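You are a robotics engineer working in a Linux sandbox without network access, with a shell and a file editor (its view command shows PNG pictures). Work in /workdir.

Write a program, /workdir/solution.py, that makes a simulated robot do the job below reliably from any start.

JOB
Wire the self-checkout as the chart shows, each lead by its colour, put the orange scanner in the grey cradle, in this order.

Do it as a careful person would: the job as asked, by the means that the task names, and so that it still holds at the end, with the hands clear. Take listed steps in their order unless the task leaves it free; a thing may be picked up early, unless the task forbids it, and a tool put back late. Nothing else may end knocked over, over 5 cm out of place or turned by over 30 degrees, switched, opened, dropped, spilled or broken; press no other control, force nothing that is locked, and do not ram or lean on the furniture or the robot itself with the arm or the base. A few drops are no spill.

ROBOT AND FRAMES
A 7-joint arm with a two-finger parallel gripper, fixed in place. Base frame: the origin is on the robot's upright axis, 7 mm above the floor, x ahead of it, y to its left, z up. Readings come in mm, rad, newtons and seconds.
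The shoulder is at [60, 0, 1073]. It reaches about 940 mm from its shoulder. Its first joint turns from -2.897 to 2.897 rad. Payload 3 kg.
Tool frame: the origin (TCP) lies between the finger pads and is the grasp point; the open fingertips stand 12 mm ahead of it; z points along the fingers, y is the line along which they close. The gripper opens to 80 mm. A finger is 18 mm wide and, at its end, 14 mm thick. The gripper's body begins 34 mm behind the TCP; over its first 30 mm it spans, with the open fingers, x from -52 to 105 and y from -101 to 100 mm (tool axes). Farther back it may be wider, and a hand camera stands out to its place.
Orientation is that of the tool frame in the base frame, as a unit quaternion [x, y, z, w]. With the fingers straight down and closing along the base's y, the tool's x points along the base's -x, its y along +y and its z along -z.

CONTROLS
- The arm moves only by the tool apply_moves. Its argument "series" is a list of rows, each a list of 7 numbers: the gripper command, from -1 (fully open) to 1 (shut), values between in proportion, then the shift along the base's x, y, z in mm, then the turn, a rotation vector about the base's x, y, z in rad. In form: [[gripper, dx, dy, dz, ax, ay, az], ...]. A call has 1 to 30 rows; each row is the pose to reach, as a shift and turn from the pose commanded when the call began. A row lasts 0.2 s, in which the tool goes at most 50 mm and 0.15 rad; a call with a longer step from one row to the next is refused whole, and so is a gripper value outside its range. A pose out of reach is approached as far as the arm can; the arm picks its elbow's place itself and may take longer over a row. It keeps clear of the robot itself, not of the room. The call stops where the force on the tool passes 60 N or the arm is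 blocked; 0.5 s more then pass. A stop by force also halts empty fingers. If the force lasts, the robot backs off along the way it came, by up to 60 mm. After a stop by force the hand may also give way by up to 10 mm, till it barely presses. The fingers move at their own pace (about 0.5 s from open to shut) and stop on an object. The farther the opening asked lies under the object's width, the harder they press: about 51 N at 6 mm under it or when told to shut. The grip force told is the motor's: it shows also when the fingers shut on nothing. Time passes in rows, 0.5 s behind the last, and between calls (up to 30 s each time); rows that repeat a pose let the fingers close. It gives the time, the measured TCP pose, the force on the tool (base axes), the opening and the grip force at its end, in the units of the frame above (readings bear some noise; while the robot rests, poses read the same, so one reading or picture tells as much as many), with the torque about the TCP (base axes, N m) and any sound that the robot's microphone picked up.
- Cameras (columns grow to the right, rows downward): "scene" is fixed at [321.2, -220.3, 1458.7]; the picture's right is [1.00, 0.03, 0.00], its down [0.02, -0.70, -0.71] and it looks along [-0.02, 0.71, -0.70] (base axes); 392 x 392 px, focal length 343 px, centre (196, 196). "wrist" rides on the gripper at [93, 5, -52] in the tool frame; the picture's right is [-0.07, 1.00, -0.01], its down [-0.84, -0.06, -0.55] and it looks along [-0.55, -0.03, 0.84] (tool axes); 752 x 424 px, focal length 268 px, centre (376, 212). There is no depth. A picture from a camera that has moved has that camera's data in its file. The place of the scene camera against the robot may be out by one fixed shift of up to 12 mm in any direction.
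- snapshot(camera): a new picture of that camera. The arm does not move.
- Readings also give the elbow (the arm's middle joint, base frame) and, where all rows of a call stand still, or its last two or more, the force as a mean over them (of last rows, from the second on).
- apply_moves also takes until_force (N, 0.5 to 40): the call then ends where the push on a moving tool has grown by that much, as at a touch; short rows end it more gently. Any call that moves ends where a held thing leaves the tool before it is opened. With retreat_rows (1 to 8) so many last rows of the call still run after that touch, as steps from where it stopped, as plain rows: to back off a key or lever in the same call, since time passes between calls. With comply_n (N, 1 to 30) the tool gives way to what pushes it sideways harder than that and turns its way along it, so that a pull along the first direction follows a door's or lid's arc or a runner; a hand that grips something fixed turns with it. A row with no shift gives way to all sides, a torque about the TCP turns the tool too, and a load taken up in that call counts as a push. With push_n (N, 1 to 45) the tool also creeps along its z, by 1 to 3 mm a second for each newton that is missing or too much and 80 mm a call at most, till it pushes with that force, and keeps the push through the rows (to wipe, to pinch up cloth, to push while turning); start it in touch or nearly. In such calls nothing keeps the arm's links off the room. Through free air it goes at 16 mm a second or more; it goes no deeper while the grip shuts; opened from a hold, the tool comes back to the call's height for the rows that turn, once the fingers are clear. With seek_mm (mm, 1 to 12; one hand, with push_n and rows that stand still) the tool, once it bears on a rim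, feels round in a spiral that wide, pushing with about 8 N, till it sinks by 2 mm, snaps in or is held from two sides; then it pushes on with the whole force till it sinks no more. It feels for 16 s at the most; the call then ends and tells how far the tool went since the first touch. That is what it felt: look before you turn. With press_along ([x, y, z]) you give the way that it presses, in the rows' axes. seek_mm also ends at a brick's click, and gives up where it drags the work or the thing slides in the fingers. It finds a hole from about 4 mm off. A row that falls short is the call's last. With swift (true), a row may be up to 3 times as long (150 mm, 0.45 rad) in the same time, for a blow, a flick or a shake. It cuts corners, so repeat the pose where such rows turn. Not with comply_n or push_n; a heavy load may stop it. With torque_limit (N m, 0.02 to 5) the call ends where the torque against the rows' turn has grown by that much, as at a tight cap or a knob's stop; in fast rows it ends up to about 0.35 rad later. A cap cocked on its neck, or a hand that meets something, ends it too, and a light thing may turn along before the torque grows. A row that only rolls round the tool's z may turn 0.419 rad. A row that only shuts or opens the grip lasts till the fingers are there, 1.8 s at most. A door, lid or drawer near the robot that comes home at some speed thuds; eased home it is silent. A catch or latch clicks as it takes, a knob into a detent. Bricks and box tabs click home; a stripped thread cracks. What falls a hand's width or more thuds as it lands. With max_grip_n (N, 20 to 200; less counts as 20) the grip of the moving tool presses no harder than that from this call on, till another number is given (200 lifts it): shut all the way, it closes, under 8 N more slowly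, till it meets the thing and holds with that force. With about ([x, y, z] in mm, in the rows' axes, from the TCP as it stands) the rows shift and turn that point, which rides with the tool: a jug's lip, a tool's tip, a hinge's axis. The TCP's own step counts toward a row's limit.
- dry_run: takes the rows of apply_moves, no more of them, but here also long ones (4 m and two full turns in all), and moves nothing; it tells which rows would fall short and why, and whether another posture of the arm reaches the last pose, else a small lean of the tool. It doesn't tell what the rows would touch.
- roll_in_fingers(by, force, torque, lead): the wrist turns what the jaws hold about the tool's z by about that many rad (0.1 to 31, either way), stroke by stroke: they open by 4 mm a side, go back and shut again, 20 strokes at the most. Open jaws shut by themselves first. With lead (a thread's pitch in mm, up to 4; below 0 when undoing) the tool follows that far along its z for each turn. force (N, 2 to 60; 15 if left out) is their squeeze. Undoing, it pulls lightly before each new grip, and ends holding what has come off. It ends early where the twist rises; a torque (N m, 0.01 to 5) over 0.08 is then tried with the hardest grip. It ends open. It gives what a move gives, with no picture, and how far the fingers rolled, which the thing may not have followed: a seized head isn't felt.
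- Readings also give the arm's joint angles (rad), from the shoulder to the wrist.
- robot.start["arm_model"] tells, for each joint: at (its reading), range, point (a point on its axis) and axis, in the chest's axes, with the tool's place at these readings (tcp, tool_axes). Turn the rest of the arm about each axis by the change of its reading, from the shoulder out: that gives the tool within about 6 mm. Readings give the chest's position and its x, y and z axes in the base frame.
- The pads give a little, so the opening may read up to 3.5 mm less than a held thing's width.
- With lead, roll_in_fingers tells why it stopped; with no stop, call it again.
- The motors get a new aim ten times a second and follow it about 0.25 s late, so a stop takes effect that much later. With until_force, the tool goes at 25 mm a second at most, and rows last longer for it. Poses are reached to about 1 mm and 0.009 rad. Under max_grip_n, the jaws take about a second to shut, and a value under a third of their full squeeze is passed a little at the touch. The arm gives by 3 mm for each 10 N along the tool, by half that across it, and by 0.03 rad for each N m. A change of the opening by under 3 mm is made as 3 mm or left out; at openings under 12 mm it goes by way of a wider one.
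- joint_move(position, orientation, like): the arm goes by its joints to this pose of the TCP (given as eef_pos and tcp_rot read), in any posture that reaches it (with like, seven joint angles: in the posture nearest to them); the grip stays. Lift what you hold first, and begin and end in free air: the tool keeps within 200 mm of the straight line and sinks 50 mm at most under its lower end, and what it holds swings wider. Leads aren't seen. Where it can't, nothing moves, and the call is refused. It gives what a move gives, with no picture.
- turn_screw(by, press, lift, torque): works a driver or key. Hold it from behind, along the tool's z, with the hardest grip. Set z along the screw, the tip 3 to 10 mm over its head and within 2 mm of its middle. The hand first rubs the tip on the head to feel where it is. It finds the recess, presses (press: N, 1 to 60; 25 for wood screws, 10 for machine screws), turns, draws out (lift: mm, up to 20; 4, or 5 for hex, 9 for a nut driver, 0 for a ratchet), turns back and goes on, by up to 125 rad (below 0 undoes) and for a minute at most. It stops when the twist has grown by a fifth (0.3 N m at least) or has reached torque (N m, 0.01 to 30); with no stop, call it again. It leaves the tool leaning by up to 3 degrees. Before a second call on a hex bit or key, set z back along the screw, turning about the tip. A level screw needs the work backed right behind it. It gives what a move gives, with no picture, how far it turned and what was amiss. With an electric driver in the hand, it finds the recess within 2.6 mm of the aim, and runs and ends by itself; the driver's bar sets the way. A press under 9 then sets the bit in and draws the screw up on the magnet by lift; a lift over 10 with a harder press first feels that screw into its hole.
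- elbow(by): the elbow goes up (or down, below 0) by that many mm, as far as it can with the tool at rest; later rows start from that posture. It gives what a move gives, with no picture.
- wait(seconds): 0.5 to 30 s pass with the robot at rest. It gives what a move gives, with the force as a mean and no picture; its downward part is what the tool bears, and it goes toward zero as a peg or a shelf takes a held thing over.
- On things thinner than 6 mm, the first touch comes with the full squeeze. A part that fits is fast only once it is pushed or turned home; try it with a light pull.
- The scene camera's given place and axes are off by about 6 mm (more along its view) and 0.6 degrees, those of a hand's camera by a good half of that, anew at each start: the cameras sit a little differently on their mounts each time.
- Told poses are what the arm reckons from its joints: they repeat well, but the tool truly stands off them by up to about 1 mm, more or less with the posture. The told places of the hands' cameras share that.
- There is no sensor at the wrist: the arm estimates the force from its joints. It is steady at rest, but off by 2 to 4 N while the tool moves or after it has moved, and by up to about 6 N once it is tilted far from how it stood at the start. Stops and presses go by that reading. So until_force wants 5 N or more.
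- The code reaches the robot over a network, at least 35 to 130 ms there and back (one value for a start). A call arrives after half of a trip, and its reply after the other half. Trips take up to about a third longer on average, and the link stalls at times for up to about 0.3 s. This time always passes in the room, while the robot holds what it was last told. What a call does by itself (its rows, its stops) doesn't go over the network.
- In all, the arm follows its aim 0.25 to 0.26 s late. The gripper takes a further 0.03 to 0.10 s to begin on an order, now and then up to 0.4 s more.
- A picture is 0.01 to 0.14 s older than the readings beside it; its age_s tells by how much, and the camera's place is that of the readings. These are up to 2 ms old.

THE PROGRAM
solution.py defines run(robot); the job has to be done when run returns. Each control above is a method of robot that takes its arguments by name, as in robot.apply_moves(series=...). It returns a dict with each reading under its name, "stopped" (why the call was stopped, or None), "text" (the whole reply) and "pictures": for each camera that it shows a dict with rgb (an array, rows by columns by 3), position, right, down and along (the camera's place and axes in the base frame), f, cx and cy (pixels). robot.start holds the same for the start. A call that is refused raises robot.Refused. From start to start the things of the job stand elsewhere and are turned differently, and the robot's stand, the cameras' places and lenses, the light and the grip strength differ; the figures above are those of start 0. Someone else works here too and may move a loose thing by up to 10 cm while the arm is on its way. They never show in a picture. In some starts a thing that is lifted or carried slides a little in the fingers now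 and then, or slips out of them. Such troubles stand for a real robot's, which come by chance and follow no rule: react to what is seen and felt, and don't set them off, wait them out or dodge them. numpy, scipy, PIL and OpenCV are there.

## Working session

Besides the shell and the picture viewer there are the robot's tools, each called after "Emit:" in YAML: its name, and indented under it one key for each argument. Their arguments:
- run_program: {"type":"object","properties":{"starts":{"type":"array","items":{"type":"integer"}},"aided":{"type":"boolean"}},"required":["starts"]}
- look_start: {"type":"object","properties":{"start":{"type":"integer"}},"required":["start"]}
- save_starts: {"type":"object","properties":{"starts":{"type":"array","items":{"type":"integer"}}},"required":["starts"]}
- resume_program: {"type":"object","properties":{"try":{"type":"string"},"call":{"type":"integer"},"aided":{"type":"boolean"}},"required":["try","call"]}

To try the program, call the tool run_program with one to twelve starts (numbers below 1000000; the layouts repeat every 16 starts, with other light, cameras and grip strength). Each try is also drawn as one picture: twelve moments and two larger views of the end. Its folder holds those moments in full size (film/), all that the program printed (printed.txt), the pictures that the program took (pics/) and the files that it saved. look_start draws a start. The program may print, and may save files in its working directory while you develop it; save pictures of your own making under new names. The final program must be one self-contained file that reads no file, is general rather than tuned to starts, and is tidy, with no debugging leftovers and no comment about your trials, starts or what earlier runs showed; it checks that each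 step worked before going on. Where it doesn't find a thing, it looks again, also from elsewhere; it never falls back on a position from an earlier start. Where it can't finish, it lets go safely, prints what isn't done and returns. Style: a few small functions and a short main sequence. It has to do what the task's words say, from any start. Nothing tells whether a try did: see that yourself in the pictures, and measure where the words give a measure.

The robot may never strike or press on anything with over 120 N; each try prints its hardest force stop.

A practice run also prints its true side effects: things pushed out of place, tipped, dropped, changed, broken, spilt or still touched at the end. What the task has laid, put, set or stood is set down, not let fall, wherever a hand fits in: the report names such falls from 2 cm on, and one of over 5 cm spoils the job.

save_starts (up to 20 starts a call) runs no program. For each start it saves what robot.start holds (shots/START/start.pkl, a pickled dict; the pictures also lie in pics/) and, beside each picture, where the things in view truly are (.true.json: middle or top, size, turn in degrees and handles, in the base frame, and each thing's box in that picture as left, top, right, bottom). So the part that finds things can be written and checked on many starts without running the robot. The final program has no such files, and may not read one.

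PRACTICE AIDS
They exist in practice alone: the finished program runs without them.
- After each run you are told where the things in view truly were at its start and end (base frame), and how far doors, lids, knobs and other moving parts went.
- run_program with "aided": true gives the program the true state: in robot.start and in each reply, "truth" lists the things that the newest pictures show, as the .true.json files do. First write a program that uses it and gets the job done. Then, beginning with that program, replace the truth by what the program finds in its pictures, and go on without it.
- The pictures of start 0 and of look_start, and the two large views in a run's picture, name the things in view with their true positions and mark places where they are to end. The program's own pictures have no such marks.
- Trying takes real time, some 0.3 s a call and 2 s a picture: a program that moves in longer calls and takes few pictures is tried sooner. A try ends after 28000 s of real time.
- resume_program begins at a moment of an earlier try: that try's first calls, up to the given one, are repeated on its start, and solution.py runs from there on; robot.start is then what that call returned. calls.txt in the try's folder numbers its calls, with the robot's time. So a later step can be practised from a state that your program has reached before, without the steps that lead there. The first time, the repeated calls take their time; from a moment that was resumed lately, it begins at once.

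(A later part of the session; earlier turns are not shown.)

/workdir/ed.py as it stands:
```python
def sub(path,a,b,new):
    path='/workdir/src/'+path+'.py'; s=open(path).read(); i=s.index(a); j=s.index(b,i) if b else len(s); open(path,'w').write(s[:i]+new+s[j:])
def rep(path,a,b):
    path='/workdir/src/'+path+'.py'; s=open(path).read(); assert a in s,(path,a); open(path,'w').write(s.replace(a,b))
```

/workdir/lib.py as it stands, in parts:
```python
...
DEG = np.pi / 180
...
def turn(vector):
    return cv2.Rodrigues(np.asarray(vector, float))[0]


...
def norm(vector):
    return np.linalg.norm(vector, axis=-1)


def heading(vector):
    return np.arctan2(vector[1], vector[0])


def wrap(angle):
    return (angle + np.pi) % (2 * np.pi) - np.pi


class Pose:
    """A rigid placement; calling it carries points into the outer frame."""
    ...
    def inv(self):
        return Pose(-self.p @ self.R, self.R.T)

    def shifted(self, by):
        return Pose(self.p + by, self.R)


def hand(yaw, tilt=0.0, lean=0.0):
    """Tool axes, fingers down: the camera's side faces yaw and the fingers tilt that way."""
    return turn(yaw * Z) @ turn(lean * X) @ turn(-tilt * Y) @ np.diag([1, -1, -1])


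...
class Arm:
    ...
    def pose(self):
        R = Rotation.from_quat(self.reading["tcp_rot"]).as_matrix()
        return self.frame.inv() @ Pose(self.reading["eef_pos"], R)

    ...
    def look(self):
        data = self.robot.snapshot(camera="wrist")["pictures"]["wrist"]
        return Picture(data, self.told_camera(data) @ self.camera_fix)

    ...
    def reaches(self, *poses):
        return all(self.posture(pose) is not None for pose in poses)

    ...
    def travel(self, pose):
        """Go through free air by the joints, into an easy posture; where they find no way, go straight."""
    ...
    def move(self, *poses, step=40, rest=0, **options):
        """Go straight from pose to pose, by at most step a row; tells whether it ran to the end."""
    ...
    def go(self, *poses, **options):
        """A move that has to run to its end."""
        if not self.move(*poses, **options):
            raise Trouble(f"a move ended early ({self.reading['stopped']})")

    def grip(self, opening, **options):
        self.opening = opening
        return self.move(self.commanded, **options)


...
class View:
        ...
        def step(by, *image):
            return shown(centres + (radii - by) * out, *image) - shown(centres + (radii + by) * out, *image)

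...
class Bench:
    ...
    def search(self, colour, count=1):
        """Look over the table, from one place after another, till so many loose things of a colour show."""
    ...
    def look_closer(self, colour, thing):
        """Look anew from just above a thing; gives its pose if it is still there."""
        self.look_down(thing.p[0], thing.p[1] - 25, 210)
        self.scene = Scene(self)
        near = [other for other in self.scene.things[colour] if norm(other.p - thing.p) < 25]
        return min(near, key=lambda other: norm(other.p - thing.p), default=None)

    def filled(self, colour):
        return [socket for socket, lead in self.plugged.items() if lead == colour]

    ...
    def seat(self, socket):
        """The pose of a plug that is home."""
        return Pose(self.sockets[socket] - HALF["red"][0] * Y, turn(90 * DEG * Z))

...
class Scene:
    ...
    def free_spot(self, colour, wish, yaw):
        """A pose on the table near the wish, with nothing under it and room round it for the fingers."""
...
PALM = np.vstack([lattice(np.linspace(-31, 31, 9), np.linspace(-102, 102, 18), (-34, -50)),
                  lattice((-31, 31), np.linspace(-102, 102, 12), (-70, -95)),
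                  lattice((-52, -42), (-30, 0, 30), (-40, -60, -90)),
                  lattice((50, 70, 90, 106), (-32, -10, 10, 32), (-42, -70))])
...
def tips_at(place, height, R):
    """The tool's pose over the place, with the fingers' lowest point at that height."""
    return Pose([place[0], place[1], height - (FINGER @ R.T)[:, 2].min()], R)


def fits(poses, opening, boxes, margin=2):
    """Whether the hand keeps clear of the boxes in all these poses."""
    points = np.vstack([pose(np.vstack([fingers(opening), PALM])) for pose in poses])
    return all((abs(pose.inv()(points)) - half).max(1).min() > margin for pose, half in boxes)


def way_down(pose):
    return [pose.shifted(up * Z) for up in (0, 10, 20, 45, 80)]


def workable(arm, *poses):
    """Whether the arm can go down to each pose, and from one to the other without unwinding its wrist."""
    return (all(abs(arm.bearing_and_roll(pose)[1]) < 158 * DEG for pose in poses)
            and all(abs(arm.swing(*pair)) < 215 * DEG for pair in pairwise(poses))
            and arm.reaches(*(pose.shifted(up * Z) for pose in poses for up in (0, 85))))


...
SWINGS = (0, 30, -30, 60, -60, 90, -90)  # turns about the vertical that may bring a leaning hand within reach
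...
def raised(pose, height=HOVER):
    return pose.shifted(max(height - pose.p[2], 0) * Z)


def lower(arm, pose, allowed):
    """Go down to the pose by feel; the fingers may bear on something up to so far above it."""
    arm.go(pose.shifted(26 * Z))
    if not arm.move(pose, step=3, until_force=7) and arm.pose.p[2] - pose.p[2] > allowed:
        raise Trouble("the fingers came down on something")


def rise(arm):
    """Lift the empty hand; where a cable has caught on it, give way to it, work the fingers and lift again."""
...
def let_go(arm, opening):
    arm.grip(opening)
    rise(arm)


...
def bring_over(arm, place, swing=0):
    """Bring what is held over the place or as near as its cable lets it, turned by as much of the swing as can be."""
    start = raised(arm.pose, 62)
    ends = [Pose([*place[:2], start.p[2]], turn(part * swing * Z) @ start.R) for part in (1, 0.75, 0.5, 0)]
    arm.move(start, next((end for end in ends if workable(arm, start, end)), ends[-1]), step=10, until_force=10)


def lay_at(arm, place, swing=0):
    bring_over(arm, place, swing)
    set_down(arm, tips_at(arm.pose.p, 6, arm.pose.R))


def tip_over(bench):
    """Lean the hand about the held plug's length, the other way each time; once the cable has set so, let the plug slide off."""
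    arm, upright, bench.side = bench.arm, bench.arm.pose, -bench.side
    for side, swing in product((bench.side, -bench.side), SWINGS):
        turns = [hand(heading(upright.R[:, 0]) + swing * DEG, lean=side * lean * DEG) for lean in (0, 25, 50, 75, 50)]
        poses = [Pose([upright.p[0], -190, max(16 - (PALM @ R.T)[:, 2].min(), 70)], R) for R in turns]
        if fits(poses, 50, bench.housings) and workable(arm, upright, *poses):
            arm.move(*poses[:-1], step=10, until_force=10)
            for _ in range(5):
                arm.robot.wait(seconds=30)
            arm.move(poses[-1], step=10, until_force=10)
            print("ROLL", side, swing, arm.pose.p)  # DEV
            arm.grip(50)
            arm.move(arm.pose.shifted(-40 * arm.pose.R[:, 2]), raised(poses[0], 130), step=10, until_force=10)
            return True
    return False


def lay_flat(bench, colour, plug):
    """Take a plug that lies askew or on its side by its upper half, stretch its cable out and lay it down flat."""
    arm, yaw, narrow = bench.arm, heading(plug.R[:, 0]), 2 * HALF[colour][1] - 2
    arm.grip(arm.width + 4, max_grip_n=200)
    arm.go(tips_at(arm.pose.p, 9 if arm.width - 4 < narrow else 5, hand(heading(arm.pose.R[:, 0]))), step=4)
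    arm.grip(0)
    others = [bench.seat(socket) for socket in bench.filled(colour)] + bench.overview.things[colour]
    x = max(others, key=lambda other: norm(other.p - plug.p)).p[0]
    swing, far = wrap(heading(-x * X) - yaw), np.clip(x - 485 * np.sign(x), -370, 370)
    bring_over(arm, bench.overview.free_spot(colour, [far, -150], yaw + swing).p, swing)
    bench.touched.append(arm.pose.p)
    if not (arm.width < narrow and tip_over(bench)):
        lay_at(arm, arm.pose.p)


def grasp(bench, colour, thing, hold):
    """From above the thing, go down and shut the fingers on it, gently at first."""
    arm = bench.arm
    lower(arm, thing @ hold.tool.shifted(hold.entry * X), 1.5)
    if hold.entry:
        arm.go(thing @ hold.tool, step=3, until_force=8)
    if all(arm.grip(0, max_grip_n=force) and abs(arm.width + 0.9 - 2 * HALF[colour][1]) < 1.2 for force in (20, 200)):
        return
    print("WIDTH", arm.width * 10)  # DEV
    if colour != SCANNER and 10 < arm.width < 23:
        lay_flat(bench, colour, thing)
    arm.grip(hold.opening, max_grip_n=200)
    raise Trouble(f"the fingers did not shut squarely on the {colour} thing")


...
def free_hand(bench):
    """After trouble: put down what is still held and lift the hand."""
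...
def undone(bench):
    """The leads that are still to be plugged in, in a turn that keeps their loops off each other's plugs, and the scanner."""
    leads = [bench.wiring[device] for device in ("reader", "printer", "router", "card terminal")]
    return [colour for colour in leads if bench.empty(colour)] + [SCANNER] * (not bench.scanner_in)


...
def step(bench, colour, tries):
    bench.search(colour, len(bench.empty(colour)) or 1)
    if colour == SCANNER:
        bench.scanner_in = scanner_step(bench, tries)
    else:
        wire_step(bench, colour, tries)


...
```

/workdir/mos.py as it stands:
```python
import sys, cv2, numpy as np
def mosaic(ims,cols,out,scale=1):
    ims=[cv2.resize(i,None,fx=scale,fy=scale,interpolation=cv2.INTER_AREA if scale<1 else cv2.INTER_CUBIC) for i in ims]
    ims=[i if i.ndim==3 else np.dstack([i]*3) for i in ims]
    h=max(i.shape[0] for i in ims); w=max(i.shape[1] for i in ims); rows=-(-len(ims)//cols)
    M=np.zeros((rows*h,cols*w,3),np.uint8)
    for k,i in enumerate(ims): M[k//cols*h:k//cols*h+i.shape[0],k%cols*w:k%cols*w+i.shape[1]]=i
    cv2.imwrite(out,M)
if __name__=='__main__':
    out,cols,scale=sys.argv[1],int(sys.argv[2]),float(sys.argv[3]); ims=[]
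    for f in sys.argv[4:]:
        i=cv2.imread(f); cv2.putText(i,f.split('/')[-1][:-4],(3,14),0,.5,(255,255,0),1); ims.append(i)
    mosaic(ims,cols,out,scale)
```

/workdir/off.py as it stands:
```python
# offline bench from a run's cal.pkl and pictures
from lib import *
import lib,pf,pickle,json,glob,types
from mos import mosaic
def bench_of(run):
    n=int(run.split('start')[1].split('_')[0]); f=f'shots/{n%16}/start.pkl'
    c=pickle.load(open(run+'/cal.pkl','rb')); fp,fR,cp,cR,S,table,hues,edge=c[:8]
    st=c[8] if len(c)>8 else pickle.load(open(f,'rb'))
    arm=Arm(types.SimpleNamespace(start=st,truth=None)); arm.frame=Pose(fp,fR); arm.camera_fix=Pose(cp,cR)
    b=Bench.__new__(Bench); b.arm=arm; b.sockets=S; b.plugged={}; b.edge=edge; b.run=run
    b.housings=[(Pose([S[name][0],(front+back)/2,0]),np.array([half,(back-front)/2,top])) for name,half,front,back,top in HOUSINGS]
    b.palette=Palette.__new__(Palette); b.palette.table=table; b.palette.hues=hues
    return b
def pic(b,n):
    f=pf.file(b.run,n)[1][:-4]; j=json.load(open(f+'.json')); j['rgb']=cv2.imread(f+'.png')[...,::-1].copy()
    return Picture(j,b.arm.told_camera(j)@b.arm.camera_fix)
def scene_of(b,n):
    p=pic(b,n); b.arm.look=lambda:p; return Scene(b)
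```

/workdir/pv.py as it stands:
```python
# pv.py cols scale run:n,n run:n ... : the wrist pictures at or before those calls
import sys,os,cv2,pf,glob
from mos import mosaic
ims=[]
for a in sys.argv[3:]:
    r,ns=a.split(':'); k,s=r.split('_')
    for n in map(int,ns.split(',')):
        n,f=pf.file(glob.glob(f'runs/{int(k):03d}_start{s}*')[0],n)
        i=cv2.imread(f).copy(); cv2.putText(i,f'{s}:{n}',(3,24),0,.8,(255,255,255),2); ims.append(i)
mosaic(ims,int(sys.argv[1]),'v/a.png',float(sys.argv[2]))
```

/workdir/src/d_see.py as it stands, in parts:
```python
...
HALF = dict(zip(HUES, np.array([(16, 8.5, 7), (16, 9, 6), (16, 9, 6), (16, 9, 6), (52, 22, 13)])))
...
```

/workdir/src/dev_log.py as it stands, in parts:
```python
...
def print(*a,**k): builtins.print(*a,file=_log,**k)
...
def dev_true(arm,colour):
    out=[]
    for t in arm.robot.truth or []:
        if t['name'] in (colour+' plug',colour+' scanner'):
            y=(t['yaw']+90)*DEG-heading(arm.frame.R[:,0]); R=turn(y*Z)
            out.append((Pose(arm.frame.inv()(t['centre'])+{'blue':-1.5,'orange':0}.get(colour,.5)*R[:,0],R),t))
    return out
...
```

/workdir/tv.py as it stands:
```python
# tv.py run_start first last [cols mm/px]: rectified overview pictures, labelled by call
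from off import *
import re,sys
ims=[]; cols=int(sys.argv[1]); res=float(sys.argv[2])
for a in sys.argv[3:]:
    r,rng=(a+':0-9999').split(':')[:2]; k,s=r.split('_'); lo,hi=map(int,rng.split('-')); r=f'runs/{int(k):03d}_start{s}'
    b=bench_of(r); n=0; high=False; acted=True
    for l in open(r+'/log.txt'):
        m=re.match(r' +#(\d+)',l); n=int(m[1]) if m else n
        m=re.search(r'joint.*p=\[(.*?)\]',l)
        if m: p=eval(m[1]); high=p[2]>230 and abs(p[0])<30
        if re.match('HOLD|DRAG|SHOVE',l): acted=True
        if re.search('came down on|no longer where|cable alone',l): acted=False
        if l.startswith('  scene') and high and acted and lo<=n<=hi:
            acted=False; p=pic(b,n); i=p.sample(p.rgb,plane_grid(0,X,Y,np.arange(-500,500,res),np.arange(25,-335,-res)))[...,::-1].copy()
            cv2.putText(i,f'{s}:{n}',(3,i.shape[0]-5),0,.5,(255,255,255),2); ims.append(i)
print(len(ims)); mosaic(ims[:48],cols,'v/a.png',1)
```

View /workdir/v/a.png

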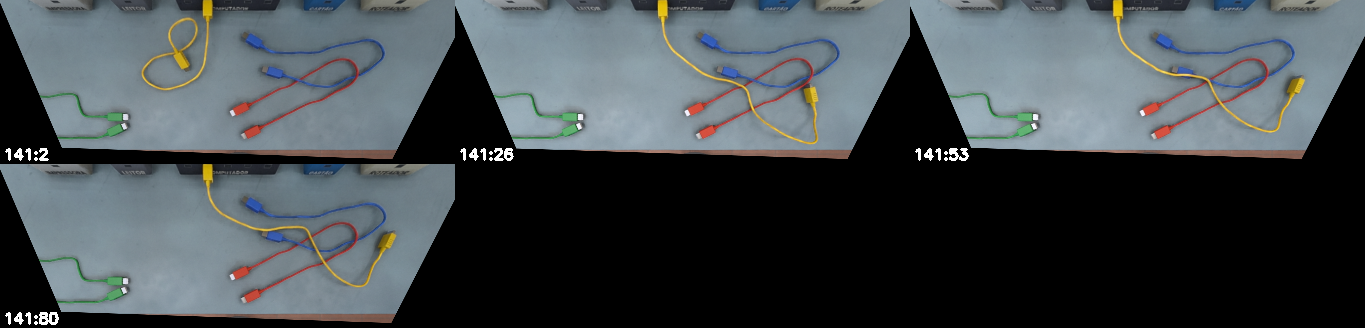

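```bash
cd /workdir && ./seg 45_134 360 373 110 | grep -E "joint|NEXT"; cat > resume.txt <<'EOF'
dict(run='045_start134',code='''
arm.grip(32,max_grip_n=200); rise(arm)
for k in range(3):
    try: step(b,'red',k) if 'red' in undone(b) else 0
    except Trouble as t: print('Trying again:',t); free_hand(b)
''',**{'in':'013'})
EOF
```

```text
#364 joint p=[-1.9 -144.2 254.7] F=[0.8 -0.3 -0.3] w=32.3/0.0 0
#366 joint p=[8.3 -156.9 134.1] F=[-0.3 0.4 0.6] w=32.3/0.0 0
NEXT red [  10.11 -207.53    6.  ] 16 port 1 t 721.3
#369 joint p=[7.4 -207.1 100.1] F=[1.0 0.8 0.5] w=29.5/0.1 0
```

Emit:
resume_program:
  try: "045_start134"
  call: 373
  aided: true

```text
start 134: the program ran to its end; ended at 1328 s after 85 calls; force stops 0; side effects: none; picture: runs/068_start134/film.png
truly, at the start (base frame, mm): red lead middle [456.0, -209.0, 750.0]; red plug middle [443.0, -57.0, 752.0], turned -5.0 degrees; red plug middle [498.0, -62.0, 752.0], turned -6.0 degrees; yellow lead middle [466.0, 295.0, 749.0]; yellow plug middle [505.0, 133.0, 752.0], turned -132.0 degrees; yellow plug middle [553.0, 194.0, 752.0], turned -176.0 degrees; green lead middle [415.0, 137.0, 750.0]; green plug middle [403.0, -30.0, 752.0], turned 164.0 degrees; green plug middle [400.0, 13.0, 752.0], turned 172.0 degrees; blue lead middle [474.0, -290.0, 751.0]; blue plug middle [545.0, -179.0, 755.0], turned -17.0 degrees; blue plug middle [571.0, -162.0, 753.0], turned -26.0 degrees; orange scanner middle [585.0, -30.0, 759.0], turned -163.0 degrees; grey cradle top [691.0, 207.0, 792.0], turned -91.0 degrees
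truly, at the end (base frame, mm): red lead middle [509.0, 120.0, 756.0]; red plug middle [610.0, 351.0, 776.0], turned -86.0 degrees; red plug middle [460.0, -142.0, 756.0], turned -177.0 degrees; yellow lead middle [468.0, 154.0, 758.0]; yellow plug middle [607.0, 49.0, 775.0], turned -93.0 degrees; yellow plug middle [610.0, 207.0, 776.0], turned -89.0 degrees; green lead middle [439.0, 522.0, 749.0]; green plug middle [377.0, 352.0, 752.0], turned 168.0 degrees; green plug middle [459.0, 409.0, 752.0], turned 143.0 degrees; blue lead middle [464.0, 104.0, 751.0]; blue plug middle [596.0, 210.0, 754.0], turned -13.0 degrees; blue plug middle [534.0, -65.0, 753.0], turned -146.0 degrees; grey cradle top [691.0, 207.0, 792.0], turned -91.0 degrees
RESULT 3 False
```

```bash
cd /workdir && ./sm runs/068*; grep -E "~(hover|END port 1)" runs/068*/log.txt; python3 tv.py 3 2.2 68_134:0-120
```

```text
068_start134 #6 red [10 -207] 14 port 1 | H 0 -3 1 30 0 B10 | WIDTH 117 | ROLL -1 30 [134 -190 72] | !#26 fingers did not shut squarely on red thing | #33 red [105 -142] 8 port 1 | H 0 -3 1 30 0 B10 | WIDTH 117 | ROLL 1 0 [174 -188 72] | !#53 fingers did not shut squarely on red thing | #60 red [137 -191] -25 port 1 | H 0 -3 1 30 0 B10 | WIDTH 117 | ROLL -1 30 [164 -190 73] | !#80 fingers did not shut squarely on red thing | RESULT 3 False 1328
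  ~hover red at [15.2, -206.9, 6.0] pitch 0.0 score 0.61 true-off [-5.0, -1.0, 2.8] dyaw -114 tilt 90 h 18
  ~hover red at [109.6, -146.1, 6.0] pitch 0.0 score 0.64 true-off [-6.1, -0.0, 3.8] dyaw 0 tilt 90 h 19
  ~hover red at [139.2, -194.1, 6.0] pitch 0.0 score 0.61 true-off [-4.9, 0.6, 2.8] dyaw 0 tilt 90 h 18
  ~END port 1 red at [-79.9, -15.9, 30.0] pitch 0.0 score 0.00 true-off [-0.7, 262.4, -0.2] dyaw 5 tilt 89 h 13
4
```

View /workdir/v/a.png

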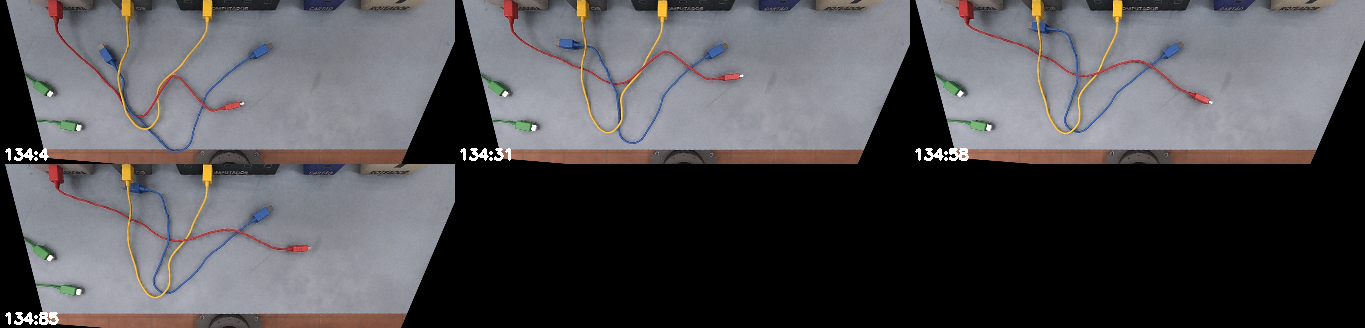

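```bash
cd /workdir && python3 - <<'EOF'
from ed import *
rep('g_act','for lean in (0, 25, 50, 75, 50)]','for lean in (0, 25, 50)]')
rep('g_act','''            arm.move(*poses[:-1], step=10, until_force=10)
''','''            arm.move(raised(poses[0], 130), step=10, until_force=10)
''')
rep('g_act','arm.move(poses[-1], step=10, until_force=10)','arm.move(*poses[1:], step=10, until_force=10)')
EOF
./mk
```

```text
(no output)
```

Emit:
resume_program:
  try: "045_start134"
  call: 373
  aided: true

```text
start 134: the program ran to its end; ended at 1324 s after 85 calls; force stops 0; side effects: none; picture: runs/069_start134/film.png
truly, at the start (base frame, mm): red lead middle [456.0, -209.0, 750.0]; red plug middle [443.0, -57.0, 752.0], turned -5.0 degrees; red plug middle [498.0, -62.0, 752.0], turned -6.0 degrees; yellow lead middle [466.0, 295.0, 749.0]; yellow plug middle [505.0, 133.0, 752.0], turned -132.0 degrees; yellow plug middle [553.0, 194.0, 752.0], turned -176.0 degrees; green lead middle [415.0, 137.0, 750.0]; green plug middle [403.0, -30.0, 752.0], turned 164.0 degrees; green plug middle [400.0, 13.0, 752.0], turned 172.0 degrees; blue lead middle [474.0, -290.0, 751.0]; blue plug middle [545.0, -179.0, 755.0], turned -17.0 degrees; blue plug middle [571.0, -162.0, 753.0], turned -26.0 degrees; orange scanner middle [585.0, -30.0, 759.0], turned -163.0 degrees; grey cradle top [691.0, 207.0, 792.0], turned -91.0 degrees
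truly, at the end (base frame, mm): red lead middle [500.0, 129.0, 755.0]; red plug middle [611.0, 351.0, 776.0], turned -86.0 degrees; red plug middle [477.0, -128.0, 755.0], turned -154.0 degrees; yellow lead middle [467.0, 153.0, 758.0]; yellow plug middle [607.0, 49.0, 775.0], turned -93.0 degrees; yellow plug middle [610.0, 207.0, 776.0], turned -89.0 degrees; green lead middle [439.0, 522.0, 749.0]; green plug middle [377.0, 352.0, 752.0], turned 168.0 degrees; green plug middle [459.0, 409.0, 752.0], turned 143.0 degrees; blue lead middle [463.0, 106.0, 751.0]; blue plug middle [603.0, 202.0, 754.0], turned -24.0 degrees; blue plug middle [534.0, -64.0, 753.0], turned -149.0 degrees; grey cradle top [691.0, 207.0, 792.0], turned -91.0 degrees
RESULT 3 False
```

```bash
cd /workdir && ./sm runs/069*; grep -E "~(hover|END port 1)" runs/069*/log.txt; python3 tv.py 3 2.2 69_134:0-120
```

```text
069_start134 #6 red [11 -207] 14 port 1 | H 0 -3 1 30 0 B10 | WIDTH 117 | ROLL -1 30 [135 -189 72] | !#26 fingers did not shut squarely on red thing | #33 red [114 -145] 24 port 1 | H 0 -3 1 30 0 A10 | WIDTH 117 | ROLL 1 30 [171 -191 72] | !#53 fingers did not shut squarely on red thing | #60 red [146 -162] 14 port 1 | H 0 -3 1 30 0 B10 | WIDTH 117 | ROLL -1 30 [135 -190 72] | !#80 fingers did not shut squarely on red thing | RESULT 3 False 1323
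  ~hover red at [15.7, -206.4, 6.0] pitch 0.0 score 0.61 true-off [-5.6, -1.4, 2.8] dyaw -113 tilt 90 h 18
  ~hover red at [109.2, -147.3, 6.0] pitch 0.0 score 0.62 true-off [3.4, -0.6, 2.8] dyaw -12 tilt 90 h 18
  ~hover red at [150.6, -165.1, 6.0] pitch 0.0 score 0.64 true-off [-6.0, -0.2, 3.8] dyaw 1 tilt 90 h 19
  ~END port 1 red at [-79.9, -15.9, 30.0] pitch 0.0 score 0.00 true-off [-129.2, -218.4, -21.2] dyaw -63 tilt 90 h 19
4
```

View /workdir/v/a.png

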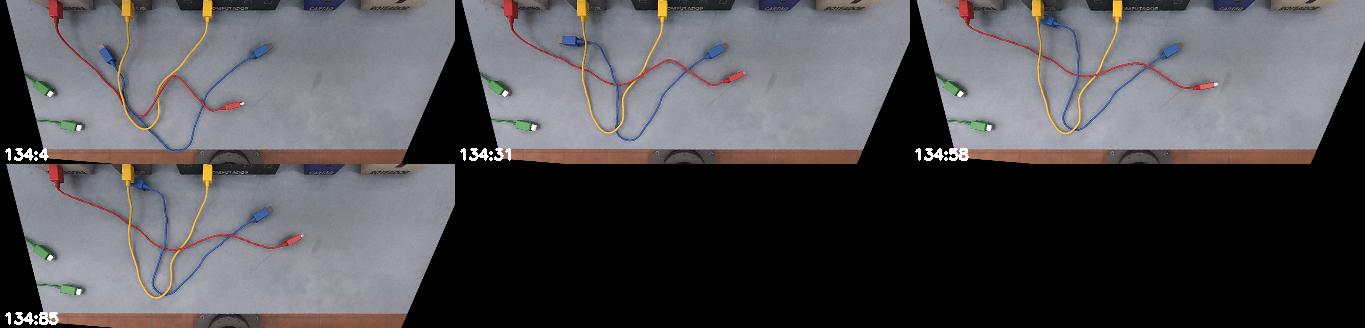

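```bash
cd /workdir && cat > resume.txt <<'EOF'
dict(run='045_start134',code='''
C='red'
def T(tag):
    arm.look(); print(tag,arm.robot.n,'W',arm.width,[(arm.pose.inv()(p.p).round(),t['tilt'],np.diff(t['foot_top_z'])) for p,t in dev_true(arm,C)])
def take(h):
    sc=b.search(C,1); plug=b.look_closer(C,sc.things[C][0]); yaw=heading(plug.R[:,0])
    tr=min((p for p,t in dev_true(arm,C)),key=lambda p:norm(p.p-plug.p))
    g=next(g for g in (tips_at(plug(plug.inv()(tr.p)-8*X),h,hand(yaw+s)) for s in (0,np.pi)) if workable(arm,g)); arm.grip(32); arm.travel(raised(g)); lower(arm,g,2); arm.grip(0); print('W',arm.width)
arm.grip(32,max_grip_n=200); rise(arm)
for side,L,op in ((1,85,23),(-1,85,23),(1,105,23),(-1,105,23)):
    take(1.2); bring_over(arm,[90,-190]); up=arm.pose
    for swing in SWINGS:
        turns = [hand(heading(up.R[:, 0]) + swing * DEG, lean=side * lean * DEG) for lean in (0, 25, 50, L)]
        poses = [Pose([up.p[0], -190, max(16 - (PALM @ R.T)[:, 2].min(), 70)], R) for R in turns]
        if fits(poses, 50, b.housings) and arm.reaches(*poses): break
    else: print('none',side,L); lay_at(arm,up.p); continue
    print('LEAN',side,L,swing,arm.move(*poses,step=10,until_force=10)); T('leaned'); arm.grip(op); T('open'); arm.grip(0); T('shut')
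    arm.move(*poses[::-1],up,step=10,until_force=10); T('upright'); lay_at(arm,up.p); T('laid')
''',**{'in':'013'})
EOF
```

```text
(no output)
```

Emit:
resume_program:
  try: "045_start134"
  call: 373
  aided: true

```text
start 134: the program ran to its end; ended at 915 s after 100 calls; force stops 0; side effects: none; picture: runs/070_start134/film.png
truly, at the start (base frame, mm): red lead middle [456.0, -209.0, 750.0]; red plug middle [443.0, -57.0, 752.0], turned -5.0 degrees; red plug middle [498.0, -62.0, 752.0], turned -6.0 degrees; yellow lead middle [466.0, 295.0, 749.0]; yellow plug middle [505.0, 133.0, 752.0], turned -132.0 degrees; yellow plug middle [553.0, 194.0, 752.0], turned -176.0 degrees; green lead middle [415.0, 137.0, 750.0]; green plug middle [403.0, -30.0, 752.0], turned 164.0 degrees; green plug middle [400.0, 13.0, 752.0], turned 172.0 degrees; blue lead middle [474.0, -290.0, 751.0]; blue plug middle [545.0, -179.0, 755.0], turned -17.0 degrees; blue plug middle [571.0, -162.0, 753.0], turned -26.0 degrees; orange scanner middle [585.0, -30.0, 759.0], turned -163.0 degrees; grey cradle top [691.0, 207.0, 792.0], turned -91.0 degrees
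truly, at the end (base frame, mm): red lead middle [491.0, 157.0, 764.0]; red plug middle [611.0, 352.0, 776.0], turned -89.0 degrees; red plug middle [436.0, -78.0, 752.0], turned 145.0 degrees; yellow lead middle [468.0, 157.0, 760.0]; yellow plug middle [607.0, 49.0, 775.0], turned -93.0 degrees; yellow plug middle [610.0, 207.0, 776.0], turned -90.0 degrees; green lead middle [439.0, 522.0, 749.0]; green plug middle [377.0, 352.0, 752.0], turned 168.0 degrees; green plug middle [459.0, 409.0, 752.0], turned 143.0 degrees; blue lead middle [439.0, 108.0, 750.0]; blue plug middle [549.0, 257.0, 755.0], turned -10.0 degrees; blue plug middle [532.0, -63.0, 753.0], turned -151.0 degrees; grey cradle top [691.0, 207.0, 792.0], turned -91.0 degrees
RESULT 3 False
```

```bash
cd /workdir && grep -vE "^ +(#|scene|~END)" runs/070*/log.txt | sed 's/array//g' | cut -c1-130
```

```text
W 11.4
LEAN 1 85 30 True
leaned 14 W 11.4 [(([-186.,   46.,  434.]), 90, ([12.])), (([8., 0., 5.]), 90, ([14.]))]
open 16 W 19.6 [(([-183.,   47.,  435.]), 90, ([12.])), (([-1.,  0., -1.]), 116, ([34.]))]
shut 18 W 12.1 [(([-183.,   46.,  435.]), 90, ([12.])), (([ 2.,  0., -3.]), 93, ([16.]))]
upright 20 W 12.1 [(([-374., -279.,   32.]), 90, ([12.])), (([ 2.,  1., -2.]), 131, ([47.]))]
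SETDOWN [ 0.19  0.8  -0.81]
laid 26 W 31.9 [(([-373., -280.,  139.]), 90, ([12.])), (([ -2.,  -4., 162.]), 94, ([16.]))]
W 17.4
LEAN -1 85 0 True
leaned 38 W 17.2 [(([-467.,  -84.,   18.]), 90, ([12.])), (([ 8., -0.,  7.]), 91, ([20.]))]
open 40 W 23.1 [(([-467.,  -83.,   18.]), 90, ([12.])), (([ 2., -1., 10.]), 103, ([31.]))]
shut 42 W 17.6 [(([-467.,  -83.,   18.]), 90, ([12.])), (([ 2., -1., 12.]), 93, ([23.]))]
upright 44 W 17.4 [(([-467.,    9.,   32.]), 90, ([12.])), (([ 2., -0., 12.]), 108, ([28.]))]
SETDOWN [0.   0.   4.97]
laid 50 W 32.6 [(([-467.,    9.,  139.]), 90, ([12.])), (([ -0.,   2., 164.]), 90, ([12.]))]
W 17.2
LEAN 1 105 -30 True
leaned 62 W 17.2 [(([-386.,   36., -283.]), 90, ([12.])), (([ 7., -1.,  8.]), 90, ([21.]))]
open 64 W 23.3 [(([-387.,   37., -283.]), 90, ([12.])), (([2., 0., 9.]), 105, ([32.]))]
shut 66 W 17.6 [(([-387.,   37., -283.]), 90, ([12.])), (([ 3., -1.,  9.]), 97, ([27.]))]
upright 68 W 17.6 [(([-466.,   36.,   32.]), 90, ([12.])), (([ 5., -0.,  9.]), 57, ([38.]))]
SETDOWN [-0.5   0.39  4.9 ]
laid 74 W 32.6 [(([-466.,   37.,  140.]), 90, ([12.])), (([  1.,  -2., 164.]), 90, ([12.]))]
W 17.4
LEAN -1 105 0 True
leaned 86 W 17.4 [(([-428., -153.,  151.]), 90, ([12.])), (([ 7., -0.,  7.]), 91, ([21.]))]
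open 88 W 20.9 [(([-428., -151.,  152.]), 90, ([12.])), (([ 0., -1., 12.]), 92, ([20.]))]
shut 90 W 20.5 [(([-428., -151.,  152.]), 90, ([12.])), (([ 0., -1., 12.]), 92, ([20.]))]
upright 92 W 20.2 [(([-426.,  189.,   31.]), 90, ([12.])), (([ 1., -1., 12.]), 115, ([37.]))]
SETDOWN [0.29 0.5  6.4 ]
laid 98 W 31.9 [(([-426.,  188.,  140.]), 90, ([12.])), (([ -2.,  -2., 165.]), 90, ([12.]))]
RESULT 3 False 914.8
```

```bash
cd /workdir && grep -l "def flatten" src*/*.py; grep -h -A22 "def flatten" src_v4/g_act.py src_v3/g_act.py | head -50; ls runs | tail -22 | tr '\n' ' '; for r in runs/04[6-9]* runs/05[0-13-689]* runs/06[0-5]*; do ./st $r; done | cut -c1-150
```

```text
056_start131 057_start128 057_start129 057_start130 057_start131 057_start134 057_start136 057_start137 057_start141 058_start131 059_start131 060_start141 061_start129 062_start141 063_start141 064_start141 065_start134 066_start134 067_start141 068_start134 069_start134 070_start134 131: =0 False
134: =0 False
134: =0 False
134: =0 False
134: <#7 STOP> =0 False
134: W1 W1 =0 False
141: =0 False
141: <#3 STOP> <#6 STOP> 
134: rL - R+ =3 False
131: rL + =3 False
131: rr+ =3 False
131: rW20 !(red thing) rW12 !(red thing) r+ =4 False
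141: yW21 !(yellow thing) yW11 !(yellow thing) yW12 !(yellow thing) yW12 !(yellow thing) =1 False
129: yW12 !(yellow thing) yW11 !(yellow thing) yW11 <#65 STOP> !(yellow thing) yW12 !(yellow thing) Dy Dg gsh =0 False
141: <#8 pop> L 
141: <#8 pop> L =0 False
141: =1 False
134: <#5 thud STOP> 
```

```bash
cd /workdir && python3 - <<'EOF'
from ed import *
sub('g_act','def tip_over(bench):','def grasp(','''def tip_over(bench):
    """Stand the held plug on a long edge, on another each time, and push it over with one finger."""
    arm, upright, bench.side = bench.arm, bench.arm.pose, -bench.side
    for side in (bench.side, -bench.side):
        leaning = Pose([*upright.p[:2], 24], upright.R @ turn(side * 25 * DEG * X))
        if fits(way_down(leaning), 32, bench.housings) and workable(arm, upright, leaning):
            arm.move(leaning.shifted(25 * Z), leaning, step=4, until_force=6)
            print("ROLL", side, arm.pose.p)  # DEV
            for opening, onward in ((16, 4), (21, 16)):
                arm.grip(opening)
                arm.move(arm.pose.shifted(side * onward * upright.R[:, 1]), step=2, until_force=7)
            let_go(arm, 32)
            return True
    return False


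def lay_flat(bench, colour, plug):
    """Take a plug that lies askew or on its side by its upper half, stretch its cable out and lay it down flat."""
    arm, yaw, narrow = bench.arm, heading(plug.R[:, 0]), 2 * HALF[colour][1] - 2
    arm.grip(arm.width + 4, max_grip_n=200)
    arm.go(tips_at(arm.pose.p, narrow - 5 if arm.width - 4 < narrow else 5, hand(heading(arm.pose.R[:, 0]))), step=4)
    arm.grip(0)
    others = [bench.seat(socket) for socket in bench.filled(colour)] + bench.overview.things[colour]
    x = max(others, key=lambda other: norm(other.p - plug.p)).p[0]
    swing, far = wrap(heading(-x * X) - yaw), np.clip(x - 450 * np.sign(x), -370, 370)
    bring_over(arm, bench.overview.free_spot(colour, [far, -150], yaw + swing).p, swing)
    bench.touched.append(arm.pose.p)
    if not (arm.width < narrow and tip_over(bench)):
        lay_at(arm, arm.pose.p)


''')
EOF
./mk; grep -n "^HALF\|^TIP" -A2 src/d_see.py; cat > resume.txt <<'EOF'
dict(run='045_start134',code='''
arm.grip(32,max_grip_n=200); rise(arm)
for k in range(3):
    try: step(b,'red',k) if 'red' in undone(b) else 0
    except Trouble as t: print('Trying again:',t); free_hand(b)
''',**{'in':'013'})
EOF
```

```text
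7:HALF = dict(zip(HUES, np.array([(16, 8.5, 7), (16, 9, 6), (16, 9, 6), (16, 9, 6), (52, 22, 13)])))
8:TIP = {"blue": 13, "yellow": 9, "red": 9, "green": 9, "orange": 0}
9:TIP_TOP = {"blue": 4, "yellow": 3, "red": 3, "green": 3, "orange": 2}  # where the colour ends on the front
10-SURE = 0.45  # the least match of a thing that is there
11-
```

Emit:
resume_program:
  try: "045_start134"
  call: 373
  aided: true

```text
start 134: the program ran to its end; ended at 862 s after 70 calls; force stops 0; side effects: none; picture: runs/071_start134/film.png
truly, at the start (base frame, mm): red lead middle [456.0, -209.0, 750.0]; red plug middle [443.0, -57.0, 752.0], turned -5.0 degrees; red plug middle [498.0, -62.0, 752.0], turned -6.0 degrees; yellow lead middle [466.0, 295.0, 749.0]; yellow plug middle [505.0, 133.0, 752.0], turned -132.0 degrees; yellow plug middle [553.0, 194.0, 752.0], turned -176.0 degrees; green lead middle [415.0, 137.0, 750.0]; green plug middle [403.0, -30.0, 752.0], turned 164.0 degrees; green plug middle [400.0, 13.0, 752.0], turned 172.0 degrees; blue lead middle [474.0, -290.0, 751.0]; blue plug middle [545.0, -179.0, 755.0], turned -17.0 degrees; blue plug middle [571.0, -162.0, 753.0], turned -26.0 degrees; orange scanner middle [585.0, -30.0, 759.0], turned -163.0 degrees; grey cradle top [691.0, 207.0, 792.0], turned -91.0 degrees
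truly, at the end (base frame, mm): red lead middle [486.0, 155.0, 757.0]; red plug middle [612.0, 352.0, 776.0], turned -89.0 degrees; red plug middle [393.0, -60.0, 755.0], turned 36.0 degrees; yellow lead middle [468.0, 157.0, 759.0]; yellow plug middle [607.0, 49.0, 776.0], turned -93.0 degrees; yellow plug middle [610.0, 208.0, 776.0], turned -90.0 degrees; green lead middle [439.0, 522.0, 749.0]; green plug middle [377.0, 352.0, 752.0], turned 168.0 degrees; green plug middle [459.0, 409.0, 752.0], turned 143.0 degrees; blue lead middle [435.0, 109.0, 750.0]; blue plug middle [550.0, 257.0, 754.0], turned -20.0 degrees; blue plug middle [532.0, -63.0, 753.0], turned -151.0 degrees; grey cradle top [691.0, 207.0, 792.0], turned -91.0 degrees
RESULT 3 False
```

```bash
cd /workdir && ./sm runs/071*; grep -E "~(hover|END port 1)" runs/071*/log.txt; cat > resume.txt <<'EOF'
dict(run='057_start141',steps=['yellow']*4,**{'in':'3'})
EOF
```

```text
071_start134 #6 red [10 -207] 14 port 1 | H 0 -3 1 30 0 B10 | WIDTH 117 | ROLL 1 [105 -154 24] | !#24 fingers did not shut squarely on red thing | #31 red [77 -157] 11 port 1 | H 0 -3 1 30 0 A10 | WIDTH 117 | ROLL -1 [150 -154 24] | !#49 fingers did not shut squarely on red thing | #56 red [94 -147] 4 port 1 | DRAG red 2 slack 474 [56 -151] [-21 -77] tilt 0 | RESULT 3 False 862
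  ~hover red at [15.6, -206.5, 6.0] pitch 0.0 score 0.62 true-off [-5.4, -1.3, 2.8] dyaw -113 tilt 90 h 18
  ~hover red at [72.2, -157.4, 6.0] pitch 0.0 score 0.61 true-off [2.2, -2.9, 2.8] dyaw -105 tilt 90 h 18
  ~END port 1 red at [-79.9, -15.9, 30.0] pitch 0.0 score 0.00 true-off [-214.4, -150.4, -21.2] dyaw 127 tilt 90 h 18
```

Emit:
resume_program:
  try: "057_start141"
  call: 188
  aided: true

```text
start 141: the program ran to its end; ended at 600 s after 102 calls; force stops 0; side effects: none; picture: runs/072_start141/film.png
truly, at the start (base frame, mm): red lead middle [495.0, 313.0, 741.0]; red plug middle [345.0, 346.0, 744.0], turned 67.0 degrees; red plug middle [367.0, 396.0, 744.0], turned 67.0 degrees; yellow lead middle [158.0, 689.0, 740.0]; yellow plug middle [285.0, 596.0, 744.0], turned -132.0 degrees; yellow plug middle [290.0, 634.0, 744.0], turned -130.0 degrees; green lead middle [150.0, 583.0, 740.0]; green plug middle [260.0, 451.0, 744.0], turned -107.0 degrees; green plug middle [243.0, 536.0, 744.0], turned -141.0 degrees; blue lead middle [570.0, 318.0, 743.0]; blue plug middle [471.0, 395.0, 745.0], turned 25.0 degrees; blue plug middle [494.0, 472.0, 745.0], turned 10.0 degrees; orange scanner middle [426.0, 494.0, 751.0], turned 112.0 degrees; grey cradle top [428.0, 752.0, 784.0], turned -49.0 degrees
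truly, at the end (base frame, mm): red lead middle [495.0, 313.0, 741.0]; red plug middle [345.0, 346.0, 744.0], turned 67.0 degrees; red plug middle [366.0, 397.0, 744.0], turned 66.0 degrees; yellow lead middle [471.0, 343.0, 761.0]; yellow plug middle [595.0, 228.0, 747.0], turned -48.0 degrees; yellow plug middle [471.0, 577.0, 768.0], turned 132.0 degrees; green lead middle [88.0, 693.0, 740.0]; green plug middle [156.0, 570.0, 744.0], turned -115.0 degrees; green plug middle [177.0, 588.0, 744.0], turned -140.0 degrees; blue lead middle [570.0, 318.0, 743.0]; blue plug middle [472.0, 395.0, 745.0], turned 26.0 degrees; blue plug middle [494.0, 472.0, 745.0], turned 10.0 degrees; orange scanner middle [660.0, 33.0, 751.0], turned 41.0 degrees; grey cradle top [428.0, 752.0, 784.0], turned -49.0 degrees; wiring chart middle [644.0, 778.0, 867.0], turned -52.0 degrees
RESULT 1 False
```

```bash
cd /workdir && ./sm runs/072*; grep -E "~(hover|END reader)" runs/072*/log.txt; cat > resume.txt <<'EOF'
dict(run='057_start129',steps=['yellow']*6,**{'in':''})
EOF
```

```text
072_start141 #4 yellow [-96 -113] -62 reader | H 11 -8 1 30 0 A18 | WIDTH 208 | SETDOWN [0 0 -2] | !#21 fingers did not shut squarely on yellow thing | #28 yellow [269 -190] 104 reader | H 13 -8 1 30 0 [-37] B18 | WIDTH 115 | ROLL -1 [375 -157 23] | !#46 fingers did not shut squarely on yellow thing | #53 yellow [288 -176] 81 reader | H 15 -8 1 30 0 [-37] A18 | WIDTH 115 | ROLL 1 [375 -156 24] | !#71 fingers did not shut squarely on yellow thing | #79 yellow [348 -171] 55 reader | H 3 -8 1 30 0 A18 | WIDTH 114 | ROLL 1 [390 -111 24] | !#97 fingers did not shut squarely on yellow thing | RESULT 1 False 600
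  ~hover yellow at [-95.1, -111.5, 6.0] pitch 0.0 score 0.67 true-off [0.2, -2.3, 11.0] dyaw -14 tilt 56 h 44
  ~hover yellow at [262.8, -181.5, 6.0] pitch 0.0 score 0.66 true-off [-8.5, -1.4, 3.0] dyaw 2 tilt 90 h 18
  ~hover yellow at [284.7, -178.1, 6.0] pitch 0.0 score 0.67 true-off [2.0, -0.2, 3.0] dyaw 6 tilt 90 h 18
  ~hover yellow at [342.8, -173.7, 6.0] pitch 0.0 score 0.66 true-off [1.6, 0.5, 3.0] dyaw 19 tilt 90 h 18
  ~END reader yellow at [-200.1, -16.0, 29.8] pitch 0.0 score 0.00 true-off [-0.6, -160.0, 0.2] dyaw -179 tilt 90 h 12
```

Emit:
resume_program:
  try: "057_start129"
  call: 200
  aided: true

```text
start 129: the program ran to its end; ended at 706 s after 157 calls; force stops 0; side effects: none; picture: runs/073_start129/film.png
truly, at the start (base frame, mm): red lead middle [572.0, 84.0, 743.0]; red plug middle [457.0, 189.0, 745.0], turned 30.0 degrees; red plug middle [505.0, 216.0, 745.0], turned 31.0 degrees; yellow lead middle [232.0, 486.0, 744.0]; yellow plug middle [377.0, 410.0, 745.0], turned -94.0 degrees; yellow plug middle [378.0, 492.0, 745.0], turned -103.0 degrees; green lead middle [166.0, 466.0, 745.0]; green plug middle [209.0, 305.0, 745.0], turned -164.0 degrees; green plug middle [216.0, 360.0, 747.0], turned 168.0 degrees; blue lead middle [502.0, 152.0, 742.0]; blue plug middle [358.0, 210.0, 746.0], turned 58.0 degrees; blue plug middle [387.0, 256.0, 746.0], turned 58.0 degrees; orange scanner middle [542.0, 300.0, 752.0], turned 29.0 degrees; grey cradle top [415.0, 578.0, 785.0], turned -44.0 degrees
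truly, at the end (base frame, mm): red lead middle [572.0, 84.0, 743.0]; red plug middle [457.0, 189.0, 745.0], turned 30.0 degrees; red plug middle [501.0, 214.0, 745.0], turned 38.0 degrees; yellow lead middle [296.0, 454.0, 747.0]; yellow plug middle [144.0, 527.0, 751.0], turned -167.0 degrees; yellow plug middle [474.0, 313.0, 745.0], turned -137.0 degrees; green lead middle [21.0, 573.0, 745.0]; green plug middle [109.0, 443.0, 745.0], turned -137.0 degrees; green plug middle [113.0, 479.0, 747.0], turned -170.0 degrees; blue lead middle [502.0, 152.0, 742.0]; blue plug middle [358.0, 210.0, 746.0], turned 58.0 degrees; blue plug middle [387.0, 256.0, 746.0], turned 58.0 degrees; orange scanner middle [713.0, -116.0, 752.0], turned 46.0 degrees; grey cradle top [415.0, 578.0, 785.0], turned -44.0 degrees
RESULT 0 False
```

```bash
cd /workdir && ./sm runs/073*; grep -E "~(hover|END reader)" runs/073*/log.txt
```

```text
073_start129 #4 yellow [30 -84] -11 port 2 | #6 yellow [-80 -124] 118 port 2 | H 0 -3 1 30 0 B10 | WIDTH 121 | ROLL -1 [-360 -140 24] | !#25 fingers did not shut squarely on yellow thing | #32 yellow [31 -84] 10 port 2 | #34 yellow [-342 -141] 103 reader | H 3 -8 1 30 0 A18 | SLID [0 0 6] 17 | PUSH [0 0 4] 0 | ROCK [0 -6 2] 0 | FAST False [0 -12 0] | !#76 yellow thing has slipped out or sits badly in fingers | #83 yellow [-213 -61] 135 reader | H 3 -8 1 30 0 B18 | WIDTH 121 | ROLL 1 [-360 -139 24] | !#101 fingers did not shut squarely on yellow thing | #108 yellow [28 -84] -1 port 2 | #110 yellow [-359 -153] 143 reader | DRAG yellow 4 slack 469 [-324 -175] [48 13] tilt 0 | !#118 fingers did not shut on cable alone | #125 yellow [28 -84] -5 port 2 | #127 yellow [-358 -153] 143 reader | DRAG yellow 7 slack 445 [-302 -185] [48 13] tilt 0 | !#135 fingers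 did not shut on cable alone | #142 yellow [28 -84] -5 port 2 | #144 yellow [-358 -153] 143 reader | DRAG yellow 11 slack 421 [-280 -194] [48 13] tilt 0 | !#152 fingers did not shut on cable alone | RESULT 0 False 706
  ~hover yellow at [-82.8, -120.8, 6.0] pitch 0.0 score 0.62 true-off [-8.5, -0.6, 4.6] dyaw 89 tilt 83 h 24
  ~hover yellow at [-340.7, -138.4, 6.0] pitch 0.0 score 0.85 true-off [-2.1, 0.1, 5.6] dyaw 180 tilt 64 h 33
  ~hover yellow at [-211.2, -60.3, 6.0] pitch 0.0 score 0.59 true-off [-8.1, 0.4, 4.6] dyaw 90 tilt 82 h 25
  ~END reader yellow at [-199.3, -15.6, 29.6] pitch 0.0 score 0.00 true-off [-144.5, 159.6, -18.0] dyaw -123 tilt 86 h 25
```

```bash
cd /workdir && cat > resume.txt <<'EOF'
dict(run='045_start134',code='''
C='red'
def T(tag):
    arm.look(); print(tag,arm.robot.n,'W',arm.width,arm.pose.p.round(),[(p.p.round(),t['tilt'],np.diff(t['foot_top_z'])) for p,t in dev_true(arm,C) if p.p[0]>-200])
def take(h):
    sc=b.search(C,1); plug=b.look_closer(C,sc.things[C][0]); yaw=heading(plug.R[:,0])
    tr=min((p for p,t in dev_true(arm,C)),key=lambda p:norm(p.p-plug.p))
    g=next(g for g in (tips_at(plug(plug.inv()(tr.p)-3*X),h,hand(yaw+s)) for s in (0,np.pi)) if workable(arm,g)); arm.grip(32); arm.travel(raised(g)); lower(arm,g,2); arm.grip(0); print('W',arm.width)
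arm.grip(32,max_grip_n=200); rise(arm)
for side in (1,-1):
    take(11); bring_over(arm,[90,-190]); upright=arm.pose
    leaning = Pose([*upright.p[:2], 24], upright.R @ turn(side * 25 * DEG * X))
    arm.move(leaning.shifted(25 * Z), leaning, step=4, until_force=6); T('leaned')
    for opening, onward in ((16, 4), (21, 8), (28,8)):
        arm.grip(opening)
        arm.move(arm.pose.shifted(side * onward * upright.R[:, 1]), step=2, until_force=7); T('moved')
    let_go(arm,32); T('laid')
''',**{'in':'013'})
EOF
```

```text
(no output)
```

Emit:
resume_program:
  try: "045_start134"
  call: 373
  aided: true

```text
start 134: the program ran to its end; ended at 819 s after 52 calls; force stops 0; side effects: sc red lead b is still touched; picture: runs/074_start134/film.png
truly, at the start (base frame, mm): red lead middle [456.0, -209.0, 750.0]; red plug middle [443.0, -57.0, 752.0], turned -5.0 degrees; red plug middle [498.0, -62.0, 752.0], turned -6.0 degrees; yellow lead middle [466.0, 295.0, 749.0]; yellow plug middle [505.0, 133.0, 752.0], turned -132.0 degrees; yellow plug middle [553.0, 194.0, 752.0], turned -176.0 degrees; green lead middle [415.0, 137.0, 750.0]; green plug middle [403.0, -30.0, 752.0], turned 164.0 degrees; green plug middle [400.0, 13.0, 752.0], turned 172.0 degrees; blue lead middle [474.0, -290.0, 751.0]; blue plug middle [545.0, -179.0, 755.0], turned -17.0 degrees; blue plug middle [571.0, -162.0, 753.0], turned -26.0 degrees; orange scanner middle [585.0, -30.0, 759.0], turned -163.0 degrees; grey cradle top [691.0, 207.0, 792.0], turned -91.0 degrees
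truly, at the end (base frame, mm): red lead middle [517.0, 168.0, 828.0]; red plug middle [612.0, 352.0, 776.0], turned -89.0 degrees; red plug middle [473.0, 21.0, 987.0], turned 20.0 degrees; yellow lead middle [470.0, 159.0, 764.0]; yellow plug middle [607.0, 48.0, 776.0], turned -93.0 degrees; yellow plug middle [610.0, 208.0, 776.0], turned -90.0 degrees; green lead middle [439.0, 522.0, 749.0]; green plug middle [377.0, 352.0, 752.0], turned 168.0 degrees; green plug middle [459.0, 409.0, 752.0], turned 143.0 degrees; blue lead middle [440.0, 109.0, 757.0]; blue plug middle [542.0, 265.0, 755.0], turned -6.0 degrees; blue plug middle [532.0, -63.0, 753.0], turned -151.0 degrees; grey cradle top [691.0, 207.0, 792.0], turned -91.0 degrees
RESULT 3 False
```

```bash
cd /workdir && grep -vE "^ +(#|scene|~END)" runs/074*/log.txt | sed 's/array//g' | cut -c1-130; python3 pv.py 5 0.42 74_134:$(grep -E "^(leaned|moved|laid)" runs/074*/log.txt | awk '{print $2}' | paste -sd,)
```

```text
W 11.2
leaned 14 W 11.2 [  90. -191.   24.] [(([  92., -185.,   11.]), 90, ([21.]))]
moved 17 W 16.3 [  92. -194.   24.] [(([  73., -193.,    9.]), 90, ([18.]))]
moved 20 W 21.3 [  92. -202.   24.] [(([  57., -195.,    9.]), 90, ([18.]))]
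moved 23 W 28.4 [  94. -210.   24.] [(([  50., -194.,    9.]), 90, ([18.]))]
laid 26 W 32.3 [  94. -210.  170.] [(([  50., -194.,    9.]), 90, ([18.]))]
W 11.0
leaned 38 W 11.0 [  89. -190.   24.] [(([  93., -196.,   11.]), 89, ([22.]))]
moved 41 W 15.8 [  88. -186.   24.] [(([  92., -192.,   13.]), 89, ([21.]))]
moved 44 W 20.9 [  87. -178.   24.] [(([  91., -187.,   14.]), 89, ([21.]))]
moved 47 W 27.9 [  84. -171.   24.] [(([  90., -182.,   15.]), 89, ([21.]))]
laid 50 W 31.9 [  84. -170.  170.] [(([  90., -184.,  162.]), 89, ([21.]))]
RESULT 3 False 819.1
```

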